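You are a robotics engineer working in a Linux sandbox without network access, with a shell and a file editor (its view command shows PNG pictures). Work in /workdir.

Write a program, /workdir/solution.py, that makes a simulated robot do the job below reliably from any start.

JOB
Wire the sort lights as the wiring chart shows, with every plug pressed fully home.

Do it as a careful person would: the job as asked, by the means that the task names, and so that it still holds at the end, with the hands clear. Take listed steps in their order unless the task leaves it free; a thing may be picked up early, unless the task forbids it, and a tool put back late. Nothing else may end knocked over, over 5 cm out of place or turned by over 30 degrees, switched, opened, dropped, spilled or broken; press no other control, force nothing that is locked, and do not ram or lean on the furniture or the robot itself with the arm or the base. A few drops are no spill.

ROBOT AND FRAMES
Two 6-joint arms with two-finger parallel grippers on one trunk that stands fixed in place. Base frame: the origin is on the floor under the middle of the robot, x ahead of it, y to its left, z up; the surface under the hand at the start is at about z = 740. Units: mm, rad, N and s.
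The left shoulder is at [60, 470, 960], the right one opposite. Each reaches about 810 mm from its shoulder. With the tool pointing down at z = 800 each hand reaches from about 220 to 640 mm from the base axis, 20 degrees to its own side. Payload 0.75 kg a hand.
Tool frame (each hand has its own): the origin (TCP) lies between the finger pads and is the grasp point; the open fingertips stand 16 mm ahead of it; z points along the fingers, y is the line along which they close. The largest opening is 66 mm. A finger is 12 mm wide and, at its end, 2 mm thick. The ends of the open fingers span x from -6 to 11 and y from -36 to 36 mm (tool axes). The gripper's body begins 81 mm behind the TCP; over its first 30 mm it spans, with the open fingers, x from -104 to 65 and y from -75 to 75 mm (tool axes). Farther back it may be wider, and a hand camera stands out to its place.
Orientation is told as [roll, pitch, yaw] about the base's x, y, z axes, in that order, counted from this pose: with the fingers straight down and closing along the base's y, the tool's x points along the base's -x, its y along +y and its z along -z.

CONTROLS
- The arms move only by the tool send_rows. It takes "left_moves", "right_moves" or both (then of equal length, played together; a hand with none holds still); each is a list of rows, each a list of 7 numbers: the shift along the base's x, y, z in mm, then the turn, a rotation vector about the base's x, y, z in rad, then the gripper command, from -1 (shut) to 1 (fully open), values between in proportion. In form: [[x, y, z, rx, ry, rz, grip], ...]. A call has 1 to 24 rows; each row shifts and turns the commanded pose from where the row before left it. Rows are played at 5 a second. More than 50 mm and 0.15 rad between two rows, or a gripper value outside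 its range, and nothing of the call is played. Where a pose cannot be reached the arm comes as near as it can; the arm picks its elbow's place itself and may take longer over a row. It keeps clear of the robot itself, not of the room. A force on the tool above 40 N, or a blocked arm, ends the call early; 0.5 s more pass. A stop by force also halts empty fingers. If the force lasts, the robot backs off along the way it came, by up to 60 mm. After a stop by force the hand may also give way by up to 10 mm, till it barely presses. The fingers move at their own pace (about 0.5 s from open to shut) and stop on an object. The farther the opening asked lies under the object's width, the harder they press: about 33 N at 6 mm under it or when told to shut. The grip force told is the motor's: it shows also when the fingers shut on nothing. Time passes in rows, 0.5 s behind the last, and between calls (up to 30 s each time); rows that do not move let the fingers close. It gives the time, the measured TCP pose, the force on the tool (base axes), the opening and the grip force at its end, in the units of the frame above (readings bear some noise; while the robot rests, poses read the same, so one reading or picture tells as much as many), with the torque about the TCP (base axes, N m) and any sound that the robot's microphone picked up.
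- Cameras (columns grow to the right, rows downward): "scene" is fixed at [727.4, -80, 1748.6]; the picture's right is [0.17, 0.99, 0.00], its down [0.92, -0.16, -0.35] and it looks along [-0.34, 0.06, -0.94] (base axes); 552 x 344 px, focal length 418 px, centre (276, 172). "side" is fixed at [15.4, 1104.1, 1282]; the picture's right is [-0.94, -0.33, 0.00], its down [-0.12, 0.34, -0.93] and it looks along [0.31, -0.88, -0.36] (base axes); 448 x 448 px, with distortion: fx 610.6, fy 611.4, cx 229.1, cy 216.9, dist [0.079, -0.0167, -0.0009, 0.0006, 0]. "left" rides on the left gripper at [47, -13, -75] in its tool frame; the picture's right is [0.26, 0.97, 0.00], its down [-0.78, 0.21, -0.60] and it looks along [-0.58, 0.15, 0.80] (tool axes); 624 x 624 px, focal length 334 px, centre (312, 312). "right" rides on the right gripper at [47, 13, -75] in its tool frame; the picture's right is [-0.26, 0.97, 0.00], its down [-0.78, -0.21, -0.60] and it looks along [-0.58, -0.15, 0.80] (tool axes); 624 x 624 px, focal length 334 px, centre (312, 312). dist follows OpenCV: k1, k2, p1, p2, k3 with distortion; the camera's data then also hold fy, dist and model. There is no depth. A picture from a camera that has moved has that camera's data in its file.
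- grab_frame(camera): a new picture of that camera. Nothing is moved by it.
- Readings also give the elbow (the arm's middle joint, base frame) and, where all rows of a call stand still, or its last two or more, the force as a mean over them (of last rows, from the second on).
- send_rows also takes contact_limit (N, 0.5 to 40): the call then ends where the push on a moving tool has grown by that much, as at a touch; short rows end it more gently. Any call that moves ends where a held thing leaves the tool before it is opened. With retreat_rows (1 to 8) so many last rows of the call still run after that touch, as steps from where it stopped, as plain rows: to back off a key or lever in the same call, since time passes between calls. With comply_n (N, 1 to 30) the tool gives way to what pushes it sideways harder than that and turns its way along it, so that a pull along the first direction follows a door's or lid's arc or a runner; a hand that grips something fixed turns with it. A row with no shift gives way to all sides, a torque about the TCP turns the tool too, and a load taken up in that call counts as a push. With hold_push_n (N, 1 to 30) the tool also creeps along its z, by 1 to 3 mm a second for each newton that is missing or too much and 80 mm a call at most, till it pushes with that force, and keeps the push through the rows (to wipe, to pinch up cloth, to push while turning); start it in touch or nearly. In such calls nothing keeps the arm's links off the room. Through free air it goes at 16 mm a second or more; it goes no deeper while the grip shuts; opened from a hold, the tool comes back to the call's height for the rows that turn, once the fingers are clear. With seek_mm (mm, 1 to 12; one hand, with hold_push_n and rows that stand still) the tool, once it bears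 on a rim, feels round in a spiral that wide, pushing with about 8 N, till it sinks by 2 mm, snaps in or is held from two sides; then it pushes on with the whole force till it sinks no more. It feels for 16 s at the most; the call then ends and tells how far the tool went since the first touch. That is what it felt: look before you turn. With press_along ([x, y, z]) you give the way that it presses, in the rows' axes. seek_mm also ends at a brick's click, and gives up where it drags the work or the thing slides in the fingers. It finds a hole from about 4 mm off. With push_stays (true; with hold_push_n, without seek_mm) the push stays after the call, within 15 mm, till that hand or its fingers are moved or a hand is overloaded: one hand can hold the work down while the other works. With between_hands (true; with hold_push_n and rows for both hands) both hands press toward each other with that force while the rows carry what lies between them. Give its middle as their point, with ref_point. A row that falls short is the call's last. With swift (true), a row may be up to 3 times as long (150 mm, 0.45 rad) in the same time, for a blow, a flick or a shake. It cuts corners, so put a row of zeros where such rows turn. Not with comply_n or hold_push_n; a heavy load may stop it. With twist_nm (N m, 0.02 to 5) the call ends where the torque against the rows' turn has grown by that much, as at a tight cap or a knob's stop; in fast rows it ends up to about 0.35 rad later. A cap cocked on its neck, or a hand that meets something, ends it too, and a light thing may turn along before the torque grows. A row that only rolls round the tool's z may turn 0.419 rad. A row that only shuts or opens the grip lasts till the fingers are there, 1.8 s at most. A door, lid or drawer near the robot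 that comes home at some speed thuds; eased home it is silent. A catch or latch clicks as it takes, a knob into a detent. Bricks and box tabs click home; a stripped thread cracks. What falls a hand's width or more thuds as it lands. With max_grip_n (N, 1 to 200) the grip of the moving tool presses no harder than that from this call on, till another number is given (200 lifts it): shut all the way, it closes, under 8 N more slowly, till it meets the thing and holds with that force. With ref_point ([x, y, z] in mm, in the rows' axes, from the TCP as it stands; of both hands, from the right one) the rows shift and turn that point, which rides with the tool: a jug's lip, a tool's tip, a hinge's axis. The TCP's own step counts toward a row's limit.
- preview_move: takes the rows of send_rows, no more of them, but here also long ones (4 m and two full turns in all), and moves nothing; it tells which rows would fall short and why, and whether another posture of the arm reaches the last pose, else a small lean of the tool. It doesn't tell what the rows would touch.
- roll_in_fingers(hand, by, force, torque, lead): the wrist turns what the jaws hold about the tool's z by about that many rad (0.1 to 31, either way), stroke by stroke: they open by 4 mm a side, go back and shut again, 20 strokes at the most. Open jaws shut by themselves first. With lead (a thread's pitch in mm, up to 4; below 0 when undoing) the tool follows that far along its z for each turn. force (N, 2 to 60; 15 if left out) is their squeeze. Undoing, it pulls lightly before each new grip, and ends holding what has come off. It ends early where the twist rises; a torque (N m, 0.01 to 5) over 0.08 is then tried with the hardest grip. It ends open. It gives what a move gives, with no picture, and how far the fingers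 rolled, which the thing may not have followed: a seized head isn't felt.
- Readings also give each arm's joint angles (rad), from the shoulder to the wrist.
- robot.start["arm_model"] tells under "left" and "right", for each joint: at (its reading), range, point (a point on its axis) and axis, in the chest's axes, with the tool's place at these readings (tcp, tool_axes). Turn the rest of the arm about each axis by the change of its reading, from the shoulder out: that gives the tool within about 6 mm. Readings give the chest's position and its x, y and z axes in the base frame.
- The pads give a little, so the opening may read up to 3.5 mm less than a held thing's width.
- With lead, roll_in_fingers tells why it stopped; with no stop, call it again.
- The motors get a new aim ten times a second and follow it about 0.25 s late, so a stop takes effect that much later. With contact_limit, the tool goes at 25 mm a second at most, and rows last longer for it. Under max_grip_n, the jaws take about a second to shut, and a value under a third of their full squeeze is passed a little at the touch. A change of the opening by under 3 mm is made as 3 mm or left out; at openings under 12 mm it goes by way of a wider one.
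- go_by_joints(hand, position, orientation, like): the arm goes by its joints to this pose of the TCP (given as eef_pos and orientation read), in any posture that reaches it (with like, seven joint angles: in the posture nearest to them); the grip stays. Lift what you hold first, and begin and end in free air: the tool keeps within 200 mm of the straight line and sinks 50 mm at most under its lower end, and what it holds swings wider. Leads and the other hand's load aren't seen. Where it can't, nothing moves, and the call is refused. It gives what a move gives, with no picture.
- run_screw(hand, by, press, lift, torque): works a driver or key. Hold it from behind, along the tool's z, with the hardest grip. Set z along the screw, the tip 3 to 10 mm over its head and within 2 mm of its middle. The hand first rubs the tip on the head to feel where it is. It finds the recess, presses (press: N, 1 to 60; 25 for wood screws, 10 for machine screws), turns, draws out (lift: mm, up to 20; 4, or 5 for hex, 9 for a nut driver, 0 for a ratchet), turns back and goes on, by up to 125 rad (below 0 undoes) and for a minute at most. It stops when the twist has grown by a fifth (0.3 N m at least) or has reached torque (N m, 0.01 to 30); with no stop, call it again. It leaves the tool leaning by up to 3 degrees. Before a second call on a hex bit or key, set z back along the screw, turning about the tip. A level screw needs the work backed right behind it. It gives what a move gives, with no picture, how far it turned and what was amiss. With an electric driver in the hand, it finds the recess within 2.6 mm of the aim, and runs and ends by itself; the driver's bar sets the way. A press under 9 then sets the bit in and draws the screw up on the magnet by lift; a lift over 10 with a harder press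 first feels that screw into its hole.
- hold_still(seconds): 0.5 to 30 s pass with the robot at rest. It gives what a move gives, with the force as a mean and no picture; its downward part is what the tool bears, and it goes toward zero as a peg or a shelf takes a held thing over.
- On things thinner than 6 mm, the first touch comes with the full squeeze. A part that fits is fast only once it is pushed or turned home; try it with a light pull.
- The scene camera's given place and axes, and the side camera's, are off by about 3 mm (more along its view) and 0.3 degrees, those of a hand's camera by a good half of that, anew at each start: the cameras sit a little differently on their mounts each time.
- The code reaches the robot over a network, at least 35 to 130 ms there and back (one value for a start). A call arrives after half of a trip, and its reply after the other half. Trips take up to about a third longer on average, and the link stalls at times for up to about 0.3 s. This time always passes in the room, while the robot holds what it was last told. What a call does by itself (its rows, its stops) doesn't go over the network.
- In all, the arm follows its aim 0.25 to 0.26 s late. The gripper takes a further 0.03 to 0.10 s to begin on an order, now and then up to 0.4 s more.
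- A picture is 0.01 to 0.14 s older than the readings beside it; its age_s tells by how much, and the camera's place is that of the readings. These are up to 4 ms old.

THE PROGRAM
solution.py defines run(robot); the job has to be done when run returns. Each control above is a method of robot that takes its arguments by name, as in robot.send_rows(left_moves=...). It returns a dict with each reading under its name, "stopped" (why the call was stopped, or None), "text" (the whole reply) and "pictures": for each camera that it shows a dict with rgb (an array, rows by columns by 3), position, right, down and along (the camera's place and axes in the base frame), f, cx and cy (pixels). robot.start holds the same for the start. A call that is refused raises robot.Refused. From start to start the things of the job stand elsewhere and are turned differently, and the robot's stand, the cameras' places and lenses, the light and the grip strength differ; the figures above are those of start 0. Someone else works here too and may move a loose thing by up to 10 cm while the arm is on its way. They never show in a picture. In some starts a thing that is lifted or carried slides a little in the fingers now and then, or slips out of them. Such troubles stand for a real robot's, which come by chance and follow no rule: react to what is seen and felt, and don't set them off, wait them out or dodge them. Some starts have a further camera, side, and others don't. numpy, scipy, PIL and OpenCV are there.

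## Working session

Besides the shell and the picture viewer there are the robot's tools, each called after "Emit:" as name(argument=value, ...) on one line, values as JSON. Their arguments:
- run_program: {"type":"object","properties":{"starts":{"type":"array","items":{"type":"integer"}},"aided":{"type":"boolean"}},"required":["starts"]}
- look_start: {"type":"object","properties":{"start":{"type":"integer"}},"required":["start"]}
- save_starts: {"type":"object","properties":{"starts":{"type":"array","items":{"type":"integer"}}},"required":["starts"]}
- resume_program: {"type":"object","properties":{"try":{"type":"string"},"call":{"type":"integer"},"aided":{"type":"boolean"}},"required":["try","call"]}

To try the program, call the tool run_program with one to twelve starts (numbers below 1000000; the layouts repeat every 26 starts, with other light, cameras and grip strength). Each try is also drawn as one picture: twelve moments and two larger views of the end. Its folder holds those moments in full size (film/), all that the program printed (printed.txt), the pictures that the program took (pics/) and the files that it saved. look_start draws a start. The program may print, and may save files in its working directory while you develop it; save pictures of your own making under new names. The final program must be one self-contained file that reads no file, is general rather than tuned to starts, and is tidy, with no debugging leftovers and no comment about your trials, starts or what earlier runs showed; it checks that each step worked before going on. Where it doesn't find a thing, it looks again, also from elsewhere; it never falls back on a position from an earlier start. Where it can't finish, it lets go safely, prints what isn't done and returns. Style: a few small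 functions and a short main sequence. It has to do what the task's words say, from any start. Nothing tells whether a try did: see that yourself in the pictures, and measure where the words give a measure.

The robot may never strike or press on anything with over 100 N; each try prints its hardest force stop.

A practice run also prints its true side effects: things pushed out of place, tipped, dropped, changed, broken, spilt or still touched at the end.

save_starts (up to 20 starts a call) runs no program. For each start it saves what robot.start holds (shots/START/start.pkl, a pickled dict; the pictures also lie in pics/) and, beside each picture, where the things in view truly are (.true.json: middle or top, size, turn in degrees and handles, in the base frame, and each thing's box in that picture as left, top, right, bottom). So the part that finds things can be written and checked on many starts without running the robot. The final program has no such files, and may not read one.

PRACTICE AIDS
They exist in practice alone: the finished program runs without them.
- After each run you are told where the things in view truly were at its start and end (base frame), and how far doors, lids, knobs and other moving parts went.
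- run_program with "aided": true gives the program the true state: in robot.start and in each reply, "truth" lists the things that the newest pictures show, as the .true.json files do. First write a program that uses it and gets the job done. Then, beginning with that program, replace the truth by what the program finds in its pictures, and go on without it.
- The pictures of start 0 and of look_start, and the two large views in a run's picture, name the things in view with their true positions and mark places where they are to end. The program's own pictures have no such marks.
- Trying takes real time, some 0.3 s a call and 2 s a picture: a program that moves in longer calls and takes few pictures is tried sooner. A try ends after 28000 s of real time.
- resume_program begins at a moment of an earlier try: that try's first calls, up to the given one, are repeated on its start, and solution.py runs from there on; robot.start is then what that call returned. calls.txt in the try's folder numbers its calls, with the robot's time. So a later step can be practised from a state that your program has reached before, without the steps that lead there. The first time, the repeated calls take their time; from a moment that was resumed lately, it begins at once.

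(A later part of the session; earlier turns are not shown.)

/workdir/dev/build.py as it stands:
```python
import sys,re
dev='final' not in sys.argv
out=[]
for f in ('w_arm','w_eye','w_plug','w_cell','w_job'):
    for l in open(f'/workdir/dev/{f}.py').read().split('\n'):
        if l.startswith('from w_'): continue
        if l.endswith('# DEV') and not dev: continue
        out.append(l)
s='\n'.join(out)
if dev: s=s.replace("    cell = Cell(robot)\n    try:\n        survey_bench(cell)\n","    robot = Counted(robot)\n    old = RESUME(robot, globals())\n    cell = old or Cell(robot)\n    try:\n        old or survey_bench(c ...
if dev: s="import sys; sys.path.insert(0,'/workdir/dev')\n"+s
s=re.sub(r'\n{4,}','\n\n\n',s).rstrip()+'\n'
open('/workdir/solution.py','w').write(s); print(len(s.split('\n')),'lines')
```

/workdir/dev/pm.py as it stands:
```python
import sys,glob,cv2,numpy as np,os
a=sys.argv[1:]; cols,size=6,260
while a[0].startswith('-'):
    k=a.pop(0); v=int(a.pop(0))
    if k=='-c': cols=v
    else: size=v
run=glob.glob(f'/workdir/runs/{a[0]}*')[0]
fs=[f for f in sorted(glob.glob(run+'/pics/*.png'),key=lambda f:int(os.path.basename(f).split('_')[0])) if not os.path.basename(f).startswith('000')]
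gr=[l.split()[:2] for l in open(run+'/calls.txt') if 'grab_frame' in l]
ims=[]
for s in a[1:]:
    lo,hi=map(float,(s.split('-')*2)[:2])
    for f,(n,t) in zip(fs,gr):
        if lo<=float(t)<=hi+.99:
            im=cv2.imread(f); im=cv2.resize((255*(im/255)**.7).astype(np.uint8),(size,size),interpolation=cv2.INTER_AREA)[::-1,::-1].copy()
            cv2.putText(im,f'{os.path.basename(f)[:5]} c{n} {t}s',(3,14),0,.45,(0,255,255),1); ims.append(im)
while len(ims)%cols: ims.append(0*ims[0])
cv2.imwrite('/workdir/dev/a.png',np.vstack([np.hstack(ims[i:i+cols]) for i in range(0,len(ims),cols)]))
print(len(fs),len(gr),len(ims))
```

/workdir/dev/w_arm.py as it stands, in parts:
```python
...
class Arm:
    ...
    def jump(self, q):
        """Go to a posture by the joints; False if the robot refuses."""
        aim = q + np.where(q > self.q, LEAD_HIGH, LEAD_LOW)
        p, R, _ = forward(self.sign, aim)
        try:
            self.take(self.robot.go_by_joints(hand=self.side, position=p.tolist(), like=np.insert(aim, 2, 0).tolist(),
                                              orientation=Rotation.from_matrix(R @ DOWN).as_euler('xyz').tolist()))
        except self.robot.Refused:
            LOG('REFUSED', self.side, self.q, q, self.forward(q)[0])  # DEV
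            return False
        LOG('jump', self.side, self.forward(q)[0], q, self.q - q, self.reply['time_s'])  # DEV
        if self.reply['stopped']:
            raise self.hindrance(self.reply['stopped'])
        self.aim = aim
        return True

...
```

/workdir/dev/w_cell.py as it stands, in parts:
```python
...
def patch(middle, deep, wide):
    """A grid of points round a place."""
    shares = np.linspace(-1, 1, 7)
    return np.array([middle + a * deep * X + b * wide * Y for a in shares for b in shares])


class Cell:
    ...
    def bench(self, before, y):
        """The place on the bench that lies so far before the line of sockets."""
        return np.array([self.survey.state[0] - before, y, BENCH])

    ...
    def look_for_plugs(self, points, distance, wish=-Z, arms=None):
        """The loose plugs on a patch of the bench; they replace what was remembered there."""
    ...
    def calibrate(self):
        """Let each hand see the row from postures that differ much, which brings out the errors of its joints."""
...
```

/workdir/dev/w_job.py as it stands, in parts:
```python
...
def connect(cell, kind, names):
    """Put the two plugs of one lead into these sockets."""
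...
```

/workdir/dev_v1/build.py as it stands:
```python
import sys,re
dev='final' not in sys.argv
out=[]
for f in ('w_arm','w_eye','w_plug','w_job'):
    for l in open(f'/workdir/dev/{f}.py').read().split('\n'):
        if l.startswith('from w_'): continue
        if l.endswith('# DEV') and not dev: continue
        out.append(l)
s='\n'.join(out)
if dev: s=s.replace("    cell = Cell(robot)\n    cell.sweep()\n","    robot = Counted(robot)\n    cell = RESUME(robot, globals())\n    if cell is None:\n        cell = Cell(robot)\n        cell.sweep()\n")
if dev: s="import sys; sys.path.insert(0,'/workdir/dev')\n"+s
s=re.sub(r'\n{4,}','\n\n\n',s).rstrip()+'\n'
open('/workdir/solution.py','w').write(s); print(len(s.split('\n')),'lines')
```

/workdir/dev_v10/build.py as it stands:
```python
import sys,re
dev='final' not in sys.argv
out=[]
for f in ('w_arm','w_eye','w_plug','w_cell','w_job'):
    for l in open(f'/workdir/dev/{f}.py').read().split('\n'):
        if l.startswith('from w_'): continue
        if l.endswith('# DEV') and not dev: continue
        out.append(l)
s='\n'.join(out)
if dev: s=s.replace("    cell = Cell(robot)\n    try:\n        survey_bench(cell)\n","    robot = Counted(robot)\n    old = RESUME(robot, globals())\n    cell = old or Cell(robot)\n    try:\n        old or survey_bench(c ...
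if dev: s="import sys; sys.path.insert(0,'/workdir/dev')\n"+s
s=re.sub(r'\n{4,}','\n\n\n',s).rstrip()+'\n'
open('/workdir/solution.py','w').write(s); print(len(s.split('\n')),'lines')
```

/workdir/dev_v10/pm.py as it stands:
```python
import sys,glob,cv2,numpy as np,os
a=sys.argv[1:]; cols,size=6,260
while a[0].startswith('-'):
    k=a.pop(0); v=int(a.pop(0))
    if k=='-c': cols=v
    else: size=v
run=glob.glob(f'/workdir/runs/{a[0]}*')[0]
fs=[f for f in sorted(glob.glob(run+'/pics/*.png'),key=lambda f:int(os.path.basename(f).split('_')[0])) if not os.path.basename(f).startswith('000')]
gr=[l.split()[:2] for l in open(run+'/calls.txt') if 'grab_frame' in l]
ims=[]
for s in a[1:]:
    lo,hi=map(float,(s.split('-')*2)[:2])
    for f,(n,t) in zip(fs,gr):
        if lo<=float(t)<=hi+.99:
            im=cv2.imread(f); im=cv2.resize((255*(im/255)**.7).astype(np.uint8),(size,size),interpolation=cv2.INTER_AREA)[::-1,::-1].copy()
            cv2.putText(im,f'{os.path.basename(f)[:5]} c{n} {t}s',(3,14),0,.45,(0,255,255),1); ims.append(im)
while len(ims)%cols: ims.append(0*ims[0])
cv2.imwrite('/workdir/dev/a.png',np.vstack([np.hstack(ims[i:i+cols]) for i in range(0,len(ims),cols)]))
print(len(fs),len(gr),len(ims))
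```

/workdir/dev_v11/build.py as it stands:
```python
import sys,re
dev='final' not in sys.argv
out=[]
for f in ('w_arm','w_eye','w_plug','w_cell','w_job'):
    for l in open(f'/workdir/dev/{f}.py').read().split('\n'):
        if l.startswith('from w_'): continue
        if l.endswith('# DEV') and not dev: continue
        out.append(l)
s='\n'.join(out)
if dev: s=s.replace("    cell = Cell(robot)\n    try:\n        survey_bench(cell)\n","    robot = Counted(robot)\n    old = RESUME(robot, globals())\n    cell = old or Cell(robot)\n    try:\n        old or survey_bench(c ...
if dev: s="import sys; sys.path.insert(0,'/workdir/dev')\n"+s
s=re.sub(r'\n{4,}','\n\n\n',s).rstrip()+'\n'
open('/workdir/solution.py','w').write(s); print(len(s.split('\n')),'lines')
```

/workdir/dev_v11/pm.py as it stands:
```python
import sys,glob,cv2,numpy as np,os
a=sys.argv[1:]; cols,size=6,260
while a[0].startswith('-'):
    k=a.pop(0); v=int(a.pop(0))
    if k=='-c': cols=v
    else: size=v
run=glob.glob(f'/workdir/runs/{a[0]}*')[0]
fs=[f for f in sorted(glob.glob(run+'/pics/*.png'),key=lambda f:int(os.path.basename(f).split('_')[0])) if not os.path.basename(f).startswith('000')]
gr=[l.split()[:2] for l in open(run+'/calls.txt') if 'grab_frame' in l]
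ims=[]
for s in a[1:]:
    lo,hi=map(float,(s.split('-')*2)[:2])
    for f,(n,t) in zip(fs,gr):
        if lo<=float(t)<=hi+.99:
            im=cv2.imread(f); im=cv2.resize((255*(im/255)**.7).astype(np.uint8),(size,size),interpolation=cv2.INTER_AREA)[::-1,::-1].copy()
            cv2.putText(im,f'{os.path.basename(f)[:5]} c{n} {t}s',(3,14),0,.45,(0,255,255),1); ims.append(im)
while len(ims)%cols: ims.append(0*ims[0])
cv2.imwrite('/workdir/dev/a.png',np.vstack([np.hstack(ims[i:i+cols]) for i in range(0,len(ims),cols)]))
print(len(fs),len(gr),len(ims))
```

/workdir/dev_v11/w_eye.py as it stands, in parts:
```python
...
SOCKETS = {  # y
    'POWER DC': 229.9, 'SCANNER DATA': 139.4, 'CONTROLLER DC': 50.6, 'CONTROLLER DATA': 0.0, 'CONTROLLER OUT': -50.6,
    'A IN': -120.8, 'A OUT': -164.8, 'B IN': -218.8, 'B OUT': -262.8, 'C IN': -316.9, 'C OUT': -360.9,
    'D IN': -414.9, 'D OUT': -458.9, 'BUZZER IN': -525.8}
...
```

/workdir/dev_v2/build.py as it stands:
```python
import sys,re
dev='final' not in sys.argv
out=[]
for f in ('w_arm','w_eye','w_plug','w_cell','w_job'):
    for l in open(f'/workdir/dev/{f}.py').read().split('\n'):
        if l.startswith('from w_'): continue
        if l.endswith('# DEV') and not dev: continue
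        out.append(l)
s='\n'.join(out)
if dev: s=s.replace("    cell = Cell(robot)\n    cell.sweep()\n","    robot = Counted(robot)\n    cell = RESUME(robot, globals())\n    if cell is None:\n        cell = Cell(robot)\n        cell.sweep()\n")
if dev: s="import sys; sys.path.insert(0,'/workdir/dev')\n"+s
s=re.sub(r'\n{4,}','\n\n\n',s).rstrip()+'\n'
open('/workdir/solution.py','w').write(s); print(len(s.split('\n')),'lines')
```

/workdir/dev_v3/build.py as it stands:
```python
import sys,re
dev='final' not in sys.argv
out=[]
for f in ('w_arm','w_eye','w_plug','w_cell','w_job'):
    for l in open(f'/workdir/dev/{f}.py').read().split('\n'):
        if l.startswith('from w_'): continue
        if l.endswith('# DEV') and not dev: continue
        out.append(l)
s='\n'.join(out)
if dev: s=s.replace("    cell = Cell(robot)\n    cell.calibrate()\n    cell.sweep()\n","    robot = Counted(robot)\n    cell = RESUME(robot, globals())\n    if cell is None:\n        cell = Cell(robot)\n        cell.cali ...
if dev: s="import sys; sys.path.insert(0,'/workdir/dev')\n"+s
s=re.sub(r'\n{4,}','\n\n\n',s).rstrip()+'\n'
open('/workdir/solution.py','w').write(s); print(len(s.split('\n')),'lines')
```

```bash
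cd /workdir/dev; python3 pm.py -c 6 -s 280 054_start228 860-1060; awk '$2>870 && $2<1030' ../runs/054_start228/calls.txt | awk '{printf "%s:%s:%s ", $1,$2,substr($4,1,4)}'
```

```text
101 101 18
712:871.1:send 713:871.1:grab 714:873.0:go_b 715:874.5:go_b 716:876.1:go_b 717:877.9:send 718:878.0:grab 719:881.4:go_b 720:882.6:go_b 721:883.6:send 722:883.7:grab 723:884.8:send 724:886.0:send 725:887.7:go_b 726:889.6:send 727:889.7:grab 728:892.9:go_b 729:894.0:go_b 730:895.0:send 731:895.1:grab 732:896.3:send 733:897.3:send 734:898.1:send 735:898.9:send 736:899.7:send 737:900.9:send 738:902.0:send 739:904.0:go_b 740:905.2:go_b 741:906.2:go_b 742:915.2:send 743:918.4:send 744:920.6:send 745:921.5:send 746:924.3:go_b 747:925.6:go_b 748:926.9:go_b 749:928.1:go_b 750:929.6:go_b 751:931.2:send 752:932.2:send 753:933.4:send 754:934.6:send 755:935.4:send 756:936.6:send 757:943.2:send 758:944.6:go_b 759:944.7:grab 760:947.5:go_b 761:948.7:send 762:948.8:grab 763:950.3:send 764:951.3:send 765:952.1:send 766:953.4:send 767:954.4:send 768:956.4:send 769:958.4:send 770:967.4:send 771:968.9:go_b 772:970.4:go_b 773:971.9:go_b 774:973.2:go_b 775:974.2:send 776:976.1:send 777:977.9:send 778:978.0:grab 779:979.4:send 780:980.5:send 781:981.3:send 782:982.1:send 783:982.9:send 784:983.8:send 785:984.6:send 786:985.6:send 787:986.6:send 788:987.6:send 789:988.6:send 790:989.6:send 791:990.8:send 792:990.9:grab 793:991.9:go_b 794:993.3:send 795:994.2:send 796:995.2:send 797:996.1:send 798:997.1:send 799:998.2:send 800:999.2:send 801:1000.2:send 802:1001.2:send 803:1002.2:send 804:1003.2:send 805:1004.4:send 806:1004.5:grab 807:1008.0:go_b 808:1009.0:send 809:1009.1:grab 810:1011.8:go_b 811:1012.8:send 812:1012.9:grab 813:1014.1:send 814:1015.2:send 815:1016.0:send 816:1017.3:send 817:1018.3:send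 818:1019.5:send 819:1021.2:go_b 820:1022.9:go_b 821:1024.4:go_b 822:1024.5:grab 823:1025.9:send 824:1027.1:send 825:1027.9:send 826:1028.7:send 827:1029.5:send 
```

View /workdir/dev/a.png

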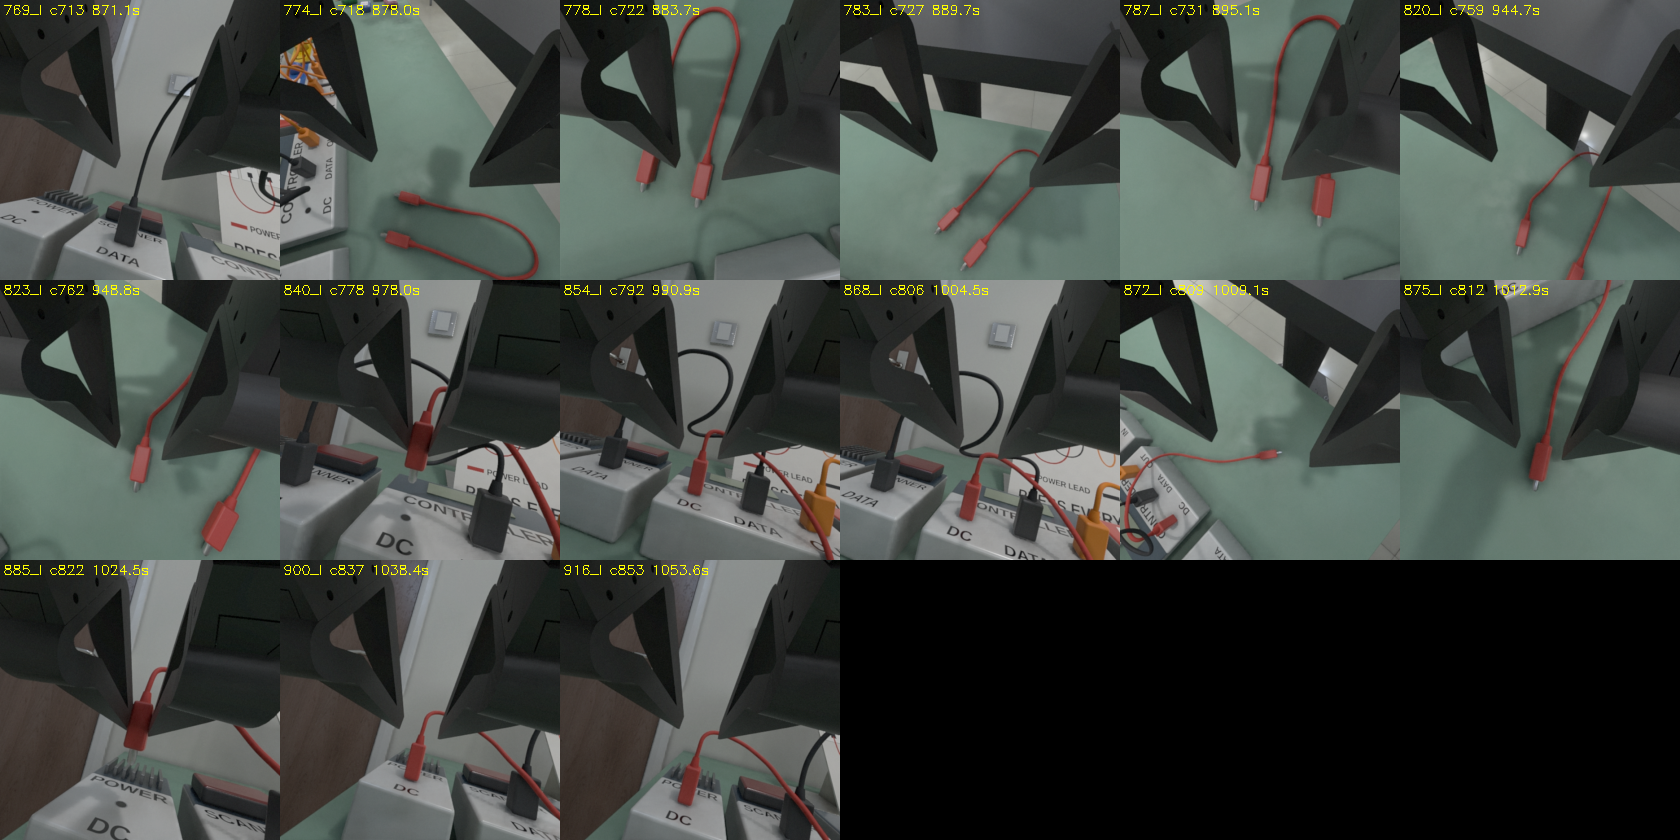

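Emit:
save_starts(starts=[228])

```text
shots/228: start.pkl, pics/000_scene.true.json, pics/000_right.true.json, pics/000_left.true.json, pics/000_side.true.json
```

```bash
cd /workdir; echo "054_start228 713" > dev/resume.txt; cat > dev/after.py <<'E'
for n in SOCKETS:
    if not n.endswith('DC'): cell.seated[n]=True; cell.home.add(n)
cell.calibrate()
cell.look_for_plugs(patch(cell.bench(135, 180), 85, 115), 310, arms=[cell.arms[0]])
connect(cell,'power',['POWER DC', 'CONTROLLER DC'])
END=True
E
sed -i "s/LOG('REFUSED', self.side, self.q, q, self.forward(q)\[0\])/LOG('REFUSED', self.side, self.q, q, self.forward(q)[0], __import__('sys').exc_info()[1])/" dev/w_arm.py; python3 dev/build.py; grep -h REFUSED runs/04[0-8]*/log.txt | wc -l; grep -h -B2 REFUSED runs/04[0-28]*/log.txt | grep -v "^--" | cut -c1-170 | head -40
```

```text
1887 lines
58
follow right 3 [404.2 -90.7 814.5] [0.80 0.95 0.90 0.08 1.57 0.53] [-0.000 0.007 -0.002 -0.002 0.005 -0.003] 140.50
jump right [455.6 -102.9 849.8] [0.65 0.56 1.58 0.48 0.67 0.08] [-0.001 0.003 -0.002 -0.004 0.007 -0.003] 142.40
REFUSED right [0.65 0.56 1.58 0.48 0.68 0.08] [0.73 0.51 1.83 0.83 -0.10 -0.30] [500.5 -112.0 856.7]
KEEP 8 dbg
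jump right [296.4 -185.7 1257.4] [0.77 -0.59 1.93 0.42 0.53 -2.09] [-0.001 -0.023 -0.001 0.001 0.012 -0.003] 84.80
REFUSED right [0.77 -0.61 1.93 0.42 0.54 -2.09] [0.95 -0.67 2.35 1.00 -0.10 -1.62] [284.6 -188.9 1188.0]
KEEP 62 dbg
jump left [295.7 190.2 1261.6] [0.77 -0.60 1.95 0.42 0.49 -2.25] [0.000 -0.022 0.000 -0.006 0.012 -0.000] 669.20
REFUSED left [0.77 -0.62 1.95 0.41 0.50 -2.25] [0.90 -0.73 2.37 1.18 -0.09 -1.90] [282.4 206.9 1197.8]
follow left 6 [282.4 206.9 1197.8] [0.90 -0.73 2.37 1.18 -0.09 -1.90] [0.005 -0.024 0.001 0.011 -0.000 -0.014] 672.60
REFUSED left [0.91 -0.76 2.37 1.19 -0.09 -1.91] [1.23 -0.54 2.52 1.95 -0.67 -1.54] [269.1 223.6 1030.0]
KEEP 73 dbg
jump left [292.8 127.0 1259.0] [0.88 -0.43 1.79 0.39 0.53 -2.06] [0.004 -0.019 0.001 -0.017 0.008 0.011] 790.20
REFUSED left [0.88 -0.45 1.79 0.38 0.54 -2.05] [0.96 -0.62 2.30 1.15 -0.08 -1.78] [280.3 170.8 1190.0]
follow left 6 [280.3 170.8 1190.0] [0.96 -0.62 2.30 1.15 -0.08 -1.78] [0.002 -0.022 0.003 -0.012 -0.001 0.017] 793.50
REFUSED left [0.96 -0.65 2.31 1.14 -0.08 -1.76] [1.25 -0.50 2.50 1.91 -0.69 -1.49] [267.9 214.6 1030.0]
picked 16.30 32.70 [11.0 0.7 25.0] 56 -0.21 55.37
CARRY B OUT 0 [343.1 -111.5 740.0] 
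REFUSED right [0.90 0.62 1.92 -1.59 0.07 -1.46] [0.99 0.47 1.90 -0.94 0.35 -1.81] [383.4 -89.1 820.3]
jump right [349.4 -125.4 1254.1] [0.87 -0.23 1.50 0.02 0.82 -2.07] [0.005 -0.012 -0.001 -0.015 0.012 0.006] 470.20
jump right [339.5 -139.0 1232.1] [0.79 -0.40 1.93 0.77 0.31 -1.93] [0.004 -0.017 0.002 -0.011 0.004 0.004] 471.80
REFUSED right [0.79 -0.41 1.94 0.76 0.32 -1.93] [0.94 -0.42 2.21 1.39 -0.12 -1.82] [331.4 -150.2 1150.3]
follow right 5 [331.4 -150.2 1150.3] [0.94 -0.42 2.21 1.39 -0.12 -1.82] [-0.000 -0.008 0.006 0.009 0.000 -0.001] 474.60
REFUSED right [0.94 -0.43 2.22 1.40 -0.12 -1.82] [1.11 -0.24 2.23 2.01 -0.54 -1.71] [323.1 -161.5 1030.0]
follow right 3 [462.9 -72.6 815.7] [0.79 0.99 0.77 -0.03 1.44 -0.02] [-0.001 0.012 -0.004 -0.003 0.008 0.001] 3127.20
jump right [437.0 -48.2 811.2] [0.98 0.71 1.44 -0.60 0.68 -0.06] [-0.001 0.005 -0.004 0.002 0.009 -0.004] 3128.90
REFUSED right [0.98 0.71 1.44 -0.60 0.69 -0.07] [0.90 0.62 1.76 -1.17 -0.07 -0.10] [412.0 -21.4 811.8]
follow right 2 [295.5 -470.2 980.0] [-0.03 -0.75 2.56 0.09 0.75 0.03] [-0.002 -0.013 0.004 0.004 0.003 -0.010] 530.20
follow right 6 [418.1 -420.3 940.0] [0.17 -0.19 2.31 -0.13 0.46 0.40] [0.002 -0.008 0.001 -0.005 0.010 0.006] 532.00
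REFUSED right [0.17 -0.20 2.31 -0.14 0.47 0.40] [0.16 0.11 2.28 0.38 -0.02 -0.07] [486.0 -391.8 884.8]
jump left [497.8 227.4 926.9] [0.81 0.43 1.64 2.24 -1.06 1.79] [-0.001 0.000 -0.001 0.006 0.001 -0.004] 17.10
  row 152 177 3.90 [-1.03 -0.91 0.96] [-0.53 -0.71 -0.56]
REFUSED left [0.81 0.43 1.64 2.24 -1.06 1.79] [0.06 -0.28 2.05 0.11 1.20 2.71] [360.0 440.0 1010.0]
  creep [300.1 -278.3 1210.0] [303.9 -279.3 1219.9] [-1.9, -3.4, -7.9] 340.30
KEEP 32 dbg
REFUSED right [0.86 -0.48 1.65 -0.34 1.36 -2.65] [0.58 -0.79 2.04 0.30 0.62 -2.21] [293.0 -274.4 1259.5]
follow right 6 [293.0 -274.4 1259.5] [0.58 -0.79 2.04 0.30 0.62 -2.21] [0.009 -0.002 -0.006 0.001 0.000 -0.018] 343.50
REFUSED right [0.59 -0.80 2.03 0.30 0.62 -2.23] [0.72 -0.90 2.38 0.82 -0.01 -1.85] [283.5 -270.4 1240.1]
follow right 5 [283.5 -270.4 1240.1] [0.72 -0.90 2.38 0.82 -0.01 -1.85] [-0.004 -0.008 -0.009 0.231 0.018 -0.242] 346.30
REFUSED right [0.72 -0.90 2.37 1.05 0.01 -2.09] [1.15 -0.85 2.58 1.35 -0.63 -1.49] [274.3 -266.1 1156.9]
```

Emit:
resume_program(try="054_start228", call=713)

```text
start 228: the program ran to its end; ended at 1037 s after 130 calls; force stops 1, the hardest at 47 N; side effects: none; picture: runs/056_start228/film.png
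truly, at the start (base frame, mm): power lead middle [361.0, 229.0, 743.0]; power plug middle [462.0, 199.0, 746.0], turned -120.0 degrees; power plug middle [436.0, 155.0, 746.0], turned -120.0 degrees; scanner lead middle [364.0, -104.0, 743.0]; scanner plug middle [460.0, -61.0, 746.0], turned -80.0 degrees; scanner plug middle [469.0, -112.0, 746.0], turned -80.0 degrees; link lead middle [345.0, 323.0, 743.0]; link plug middle [449.0, 352.0, 747.0], turned -88.0 degrees; link plug middle [451.0, 300.0, 747.0], turned -88.0 degrees; link lead middle [323.0, 29.0, 743.0]; link plug middle [427.0, 59.0, 747.0], turned -88.0 degrees; link plug middle [429.0, 7.0, 747.0], turned -88.0 degrees; link lead middle [354.0, -198.0, 743.0]; link plug middle [460.0, -178.0, 747.0], turned -93.0 degrees; link plug middle [457.0, -230.0, 747.0], turned -93.0 degrees; link lead middle [298.0, -330.0, 743.0]
truly, at the end (base frame, mm): power lead middle [547.0, 238.0, 872.0]; power plug middle [556.0, 320.0, 797.0], turned -180.0 degrees; power plug middle [555.0, 142.0, 796.0], turned 90.0 degrees; scanner lead middle [532.0, 181.0, 808.0]; scanner plug middle [555.0, 230.0, 797.0], turned -90.0 degrees; scanner plug middle [555.0, 92.0, 797.0], turned 91.0 degrees; link lead middle [556.0, -31.0, 822.0]; link plug middle [555.0, -28.0, 794.0], turned 89.0 degrees; link plug middle [555.0, 42.0, 794.0], turned 90.0 degrees; link lead middle [548.0, -83.0, 886.0]; link plug middle [555.0, -126.0, 794.0], turned -90.0 degrees; link plug middle [555.0, -73.0, 794.0], turned 90.0 degrees; link lead middle [570.0, -146.0, 828.0]; link plug middle [555.0, -224.0, 794.0], turned -90.0 degrees; link plug middle [555.0, -171.0, 794.0], turned 90.0 degrees; link lead middle [566.0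, -241.0, 842.0]
```

```bash
cd /workdir; L=$(grep -n PLAN runs/055_start228/log.txt | head -1 | cut -d: -f1); sed -n "$L,\$p" runs/055_start228/log.txt | grep -v "settle\|KEEP\|  row\|lying" | cut -c1-260 | head -60
```

```text
grep: runs/055_start228/log.txt: No such file or directory
sed: -e expression #1, char 1: unknown command: ','
```

```bash
cd /workdir; L=$(grep -n PLAN runs/056_start228/log.txt | head -1 | cut -d: -f1); sed -n "$L,\$p" runs/056_start228/log.txt | grep -v "settle\|KEEP\|  row\|lying" | cut -c1-330 | head -42
```

```text
PLAN ['POWER DC', 'CONTROLLER DC'] left 56 [432.0 158.7 746.6] [-30.0 -0.2 1.7] 0.73 0.00 [0.77 0.59 2.03 1.10 -0.17 2.23] 2.83
jump left [399.2 177.7 839.9] [0.79 0.29 2.14 2.28 -0.21 1.05] [0.000 -0.007 0.003 -0.018 0.003 0.020] 929.10
jump left [404.4 174.7 810.4] [0.79 0.39 2.13 1.79 -0.18 1.55] [-0.001 -0.003 -0.001 -0.002 0.003 0.003] 930.50
jump left [407.9 172.7 786.0] [0.78 0.46 2.11 1.43 -0.16 1.91] [0.002 -0.003 -0.003 0.032 -0.002 -0.032] 931.60
near 0.73 [433.3 158.3 746.1] [-29.9 -2.1 3.4] was [432.0 158.7 746.6] [-30.0 -0.2 1.7]
CANT 0 3.41 56
follow left 2 [413.3 169.7 774.2] [0.78 0.51 2.10 1.00 -0.19 2.34] [0.000 -0.002 -0.003 -0.012 0.003 0.017] 933.90
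follow left 2 [418.5 166.8 766.2] [0.78 0.54 2.08 0.95 -0.20 2.39] [0.000 -0.001 0.001 -0.020 0.001 0.021] 934.90
follow left 3 [424.6 163.2 755.0] [0.77 0.59 2.04 0.88 -0.20 2.45] [0.002 -0.001 -0.002 0.005 0.002 -0.002] 936.90
picked 11.90 33.00 [13.8 -1.2 21.8] 56 0.01 55.92
CARRY CONTROLLER DC 0 [317.7 215.5 740.0] 
jump left [423.1 164.0 786.0] [0.78 0.50 2.06 1.35 -0.18 1.98] [0.003 -0.003 0.001 -0.031 -0.003 0.026] 940.00
jump left [420.5 165.2 816.0] [0.78 0.41 2.07 1.82 -0.17 1.50] [0.002 -0.005 0.004 -0.048 -0.001 0.043] 941.30
jump left [403.6 174.8 922.0] [0.82 0.09 2.17 2.08 -0.27 1.22] [0.000 -0.007 0.000 -0.014 0.002 0.008] 942.50
jump left [391.0 182.2 1000.0] [0.83 -0.12 2.17 2.32 -0.34 0.98] [-0.002 -0.011 0.002 0.002 0.003 -0.008] 943.50
DRAW 0 0 [0.94 -0.29 1.63 2.75 -1.01 0.48]
  creep [352.7 183.1 1210.0] [352.9 180.0 1213.3] [0.94 -0.29 1.62 2.74 -1.00 0.48] [-1.5, 1.9, -5.4] 952.60
jump left [341.3 172.0 1255.7] [1.07 -0.29 1.55 2.51 -1.05 -0.13] [-0.000 -0.018 0.003 0.005 -0.001 0.005] 953.90
jump left [329.4 163.8 1194.8] [1.19 -0.26 1.72 2.27 -1.10 -0.74] [-0.002 -0.006 0.001 0.009 -0.009 0.003] 955.20
jump left [317.7 155.5 1030.0] [1.30 -0.02 2.00 2.04 -1.14 -1.34] [-0.002 -0.005 -0.002 0.014 -0.003 -0.002] 956.60
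follow left 2 [317.7 155.5 980.0] [1.30 0.06 2.09 1.95 -1.07 -1.17] [-0.001 -0.001 -0.006 0.008 0.004 -0.004] 957.60
follow left 5 [440.0 150.5 940.0] [1.00 0.30 1.91 1.80 -0.81 -1.21] [0.005 -0.004 0.002 0.008 -0.003 -0.003] 959.20
follow left 6 [542.3 145.5 839.5] [0.81 0.68 1.64 1.57 -0.66 -1.06] [-0.000 -0.002 0.002 0.008 0.004 -0.005] 961.00
CHECK 768 hover 961.00
held 0.36 [0.13 0.64 1.81] [-0.30 -0.78 0.12]
socket CONTROLLER DC [0.33 0.23 -0.01] [-0.155 0.028 -0.031]
follow left 3 [543.7 145.1 825.5] [0.81 0.72 1.64 1.51 -0.67 -1.00] [-0.001 -0.000 -0.002 0.011 0.009 -0.010] 962.60
follow left 2 [543.7 145.1 819.5] [0.81 0.74 1.63 1.49 -0.67 -0.98] [-0.001 -0.000 -0.005 0.017 0.007 -0.012] 963.60
  probe [0.000 0.000 0.000] 6 [-0.30 0.29 -4.03] [-0.240 0.108 0.254] [-1.5, 3.7, 8.4] False
  probe [0.000 0.000 0.000] 11 [-0.2 0.1 -6.2] [-0.72 0.48 0.35] [1.3, -0.1, 11.9] False
HEARD heard: snap
  probe [0.000 0.000 0.000] 14 [-0.3 0.3 -9.8] [-1.17 0.79 0.57] [2.8, 0.4, 15.6] True
socket CONTROLLER DC [0.151 0.221 0.258] [-0.108 0.091 0.030]
standing CONTROLLER DC 0.64 1.00 [-0.05 1.25 -0.17] [-3.89 -0.15 1.06]
CHECK 780 back 971.50
jump left [524.0 146.3 850.5] [0.84 0.63 1.70 1.60 -0.68 -1.06] [0.001 -0.001 0.005 -0.001 0.002 0.005] 972.60
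follow left 4 [544.6 146.3 836.4] [0.80 0.69 1.63 1.58 -0.65 -1.07] [0.002 -0.001 0.005 -0.004 0.006 0.004] 974.00
  back 7 [-0.58 -0.53 -0.00] [0.0, 1.0, 10.6] 8.40 True
  back 13 [-0.79 -1.13 -0.50] [2.9, -2.5, 16.6] 8.40 True
  back 18 [-0.71 -1.31 -0.19] [2.9, -2.3, 23.3] 8.40 True
  back 22 [-0.47 -1.33 -0.49] [2.1, 0.8, 29.4] 8.40 True
  back 24 [-0.21 -1.42 -0.79] [2.9, -0.3, 31.2] 8.10 True
```

```bash
cd /workdir; rm -f dev/after.py; python3 dev/build.py; df -h /workdir | tail -1
```

```text
1887 lines
/dev/vda        252G   45G   37G  55% /
```

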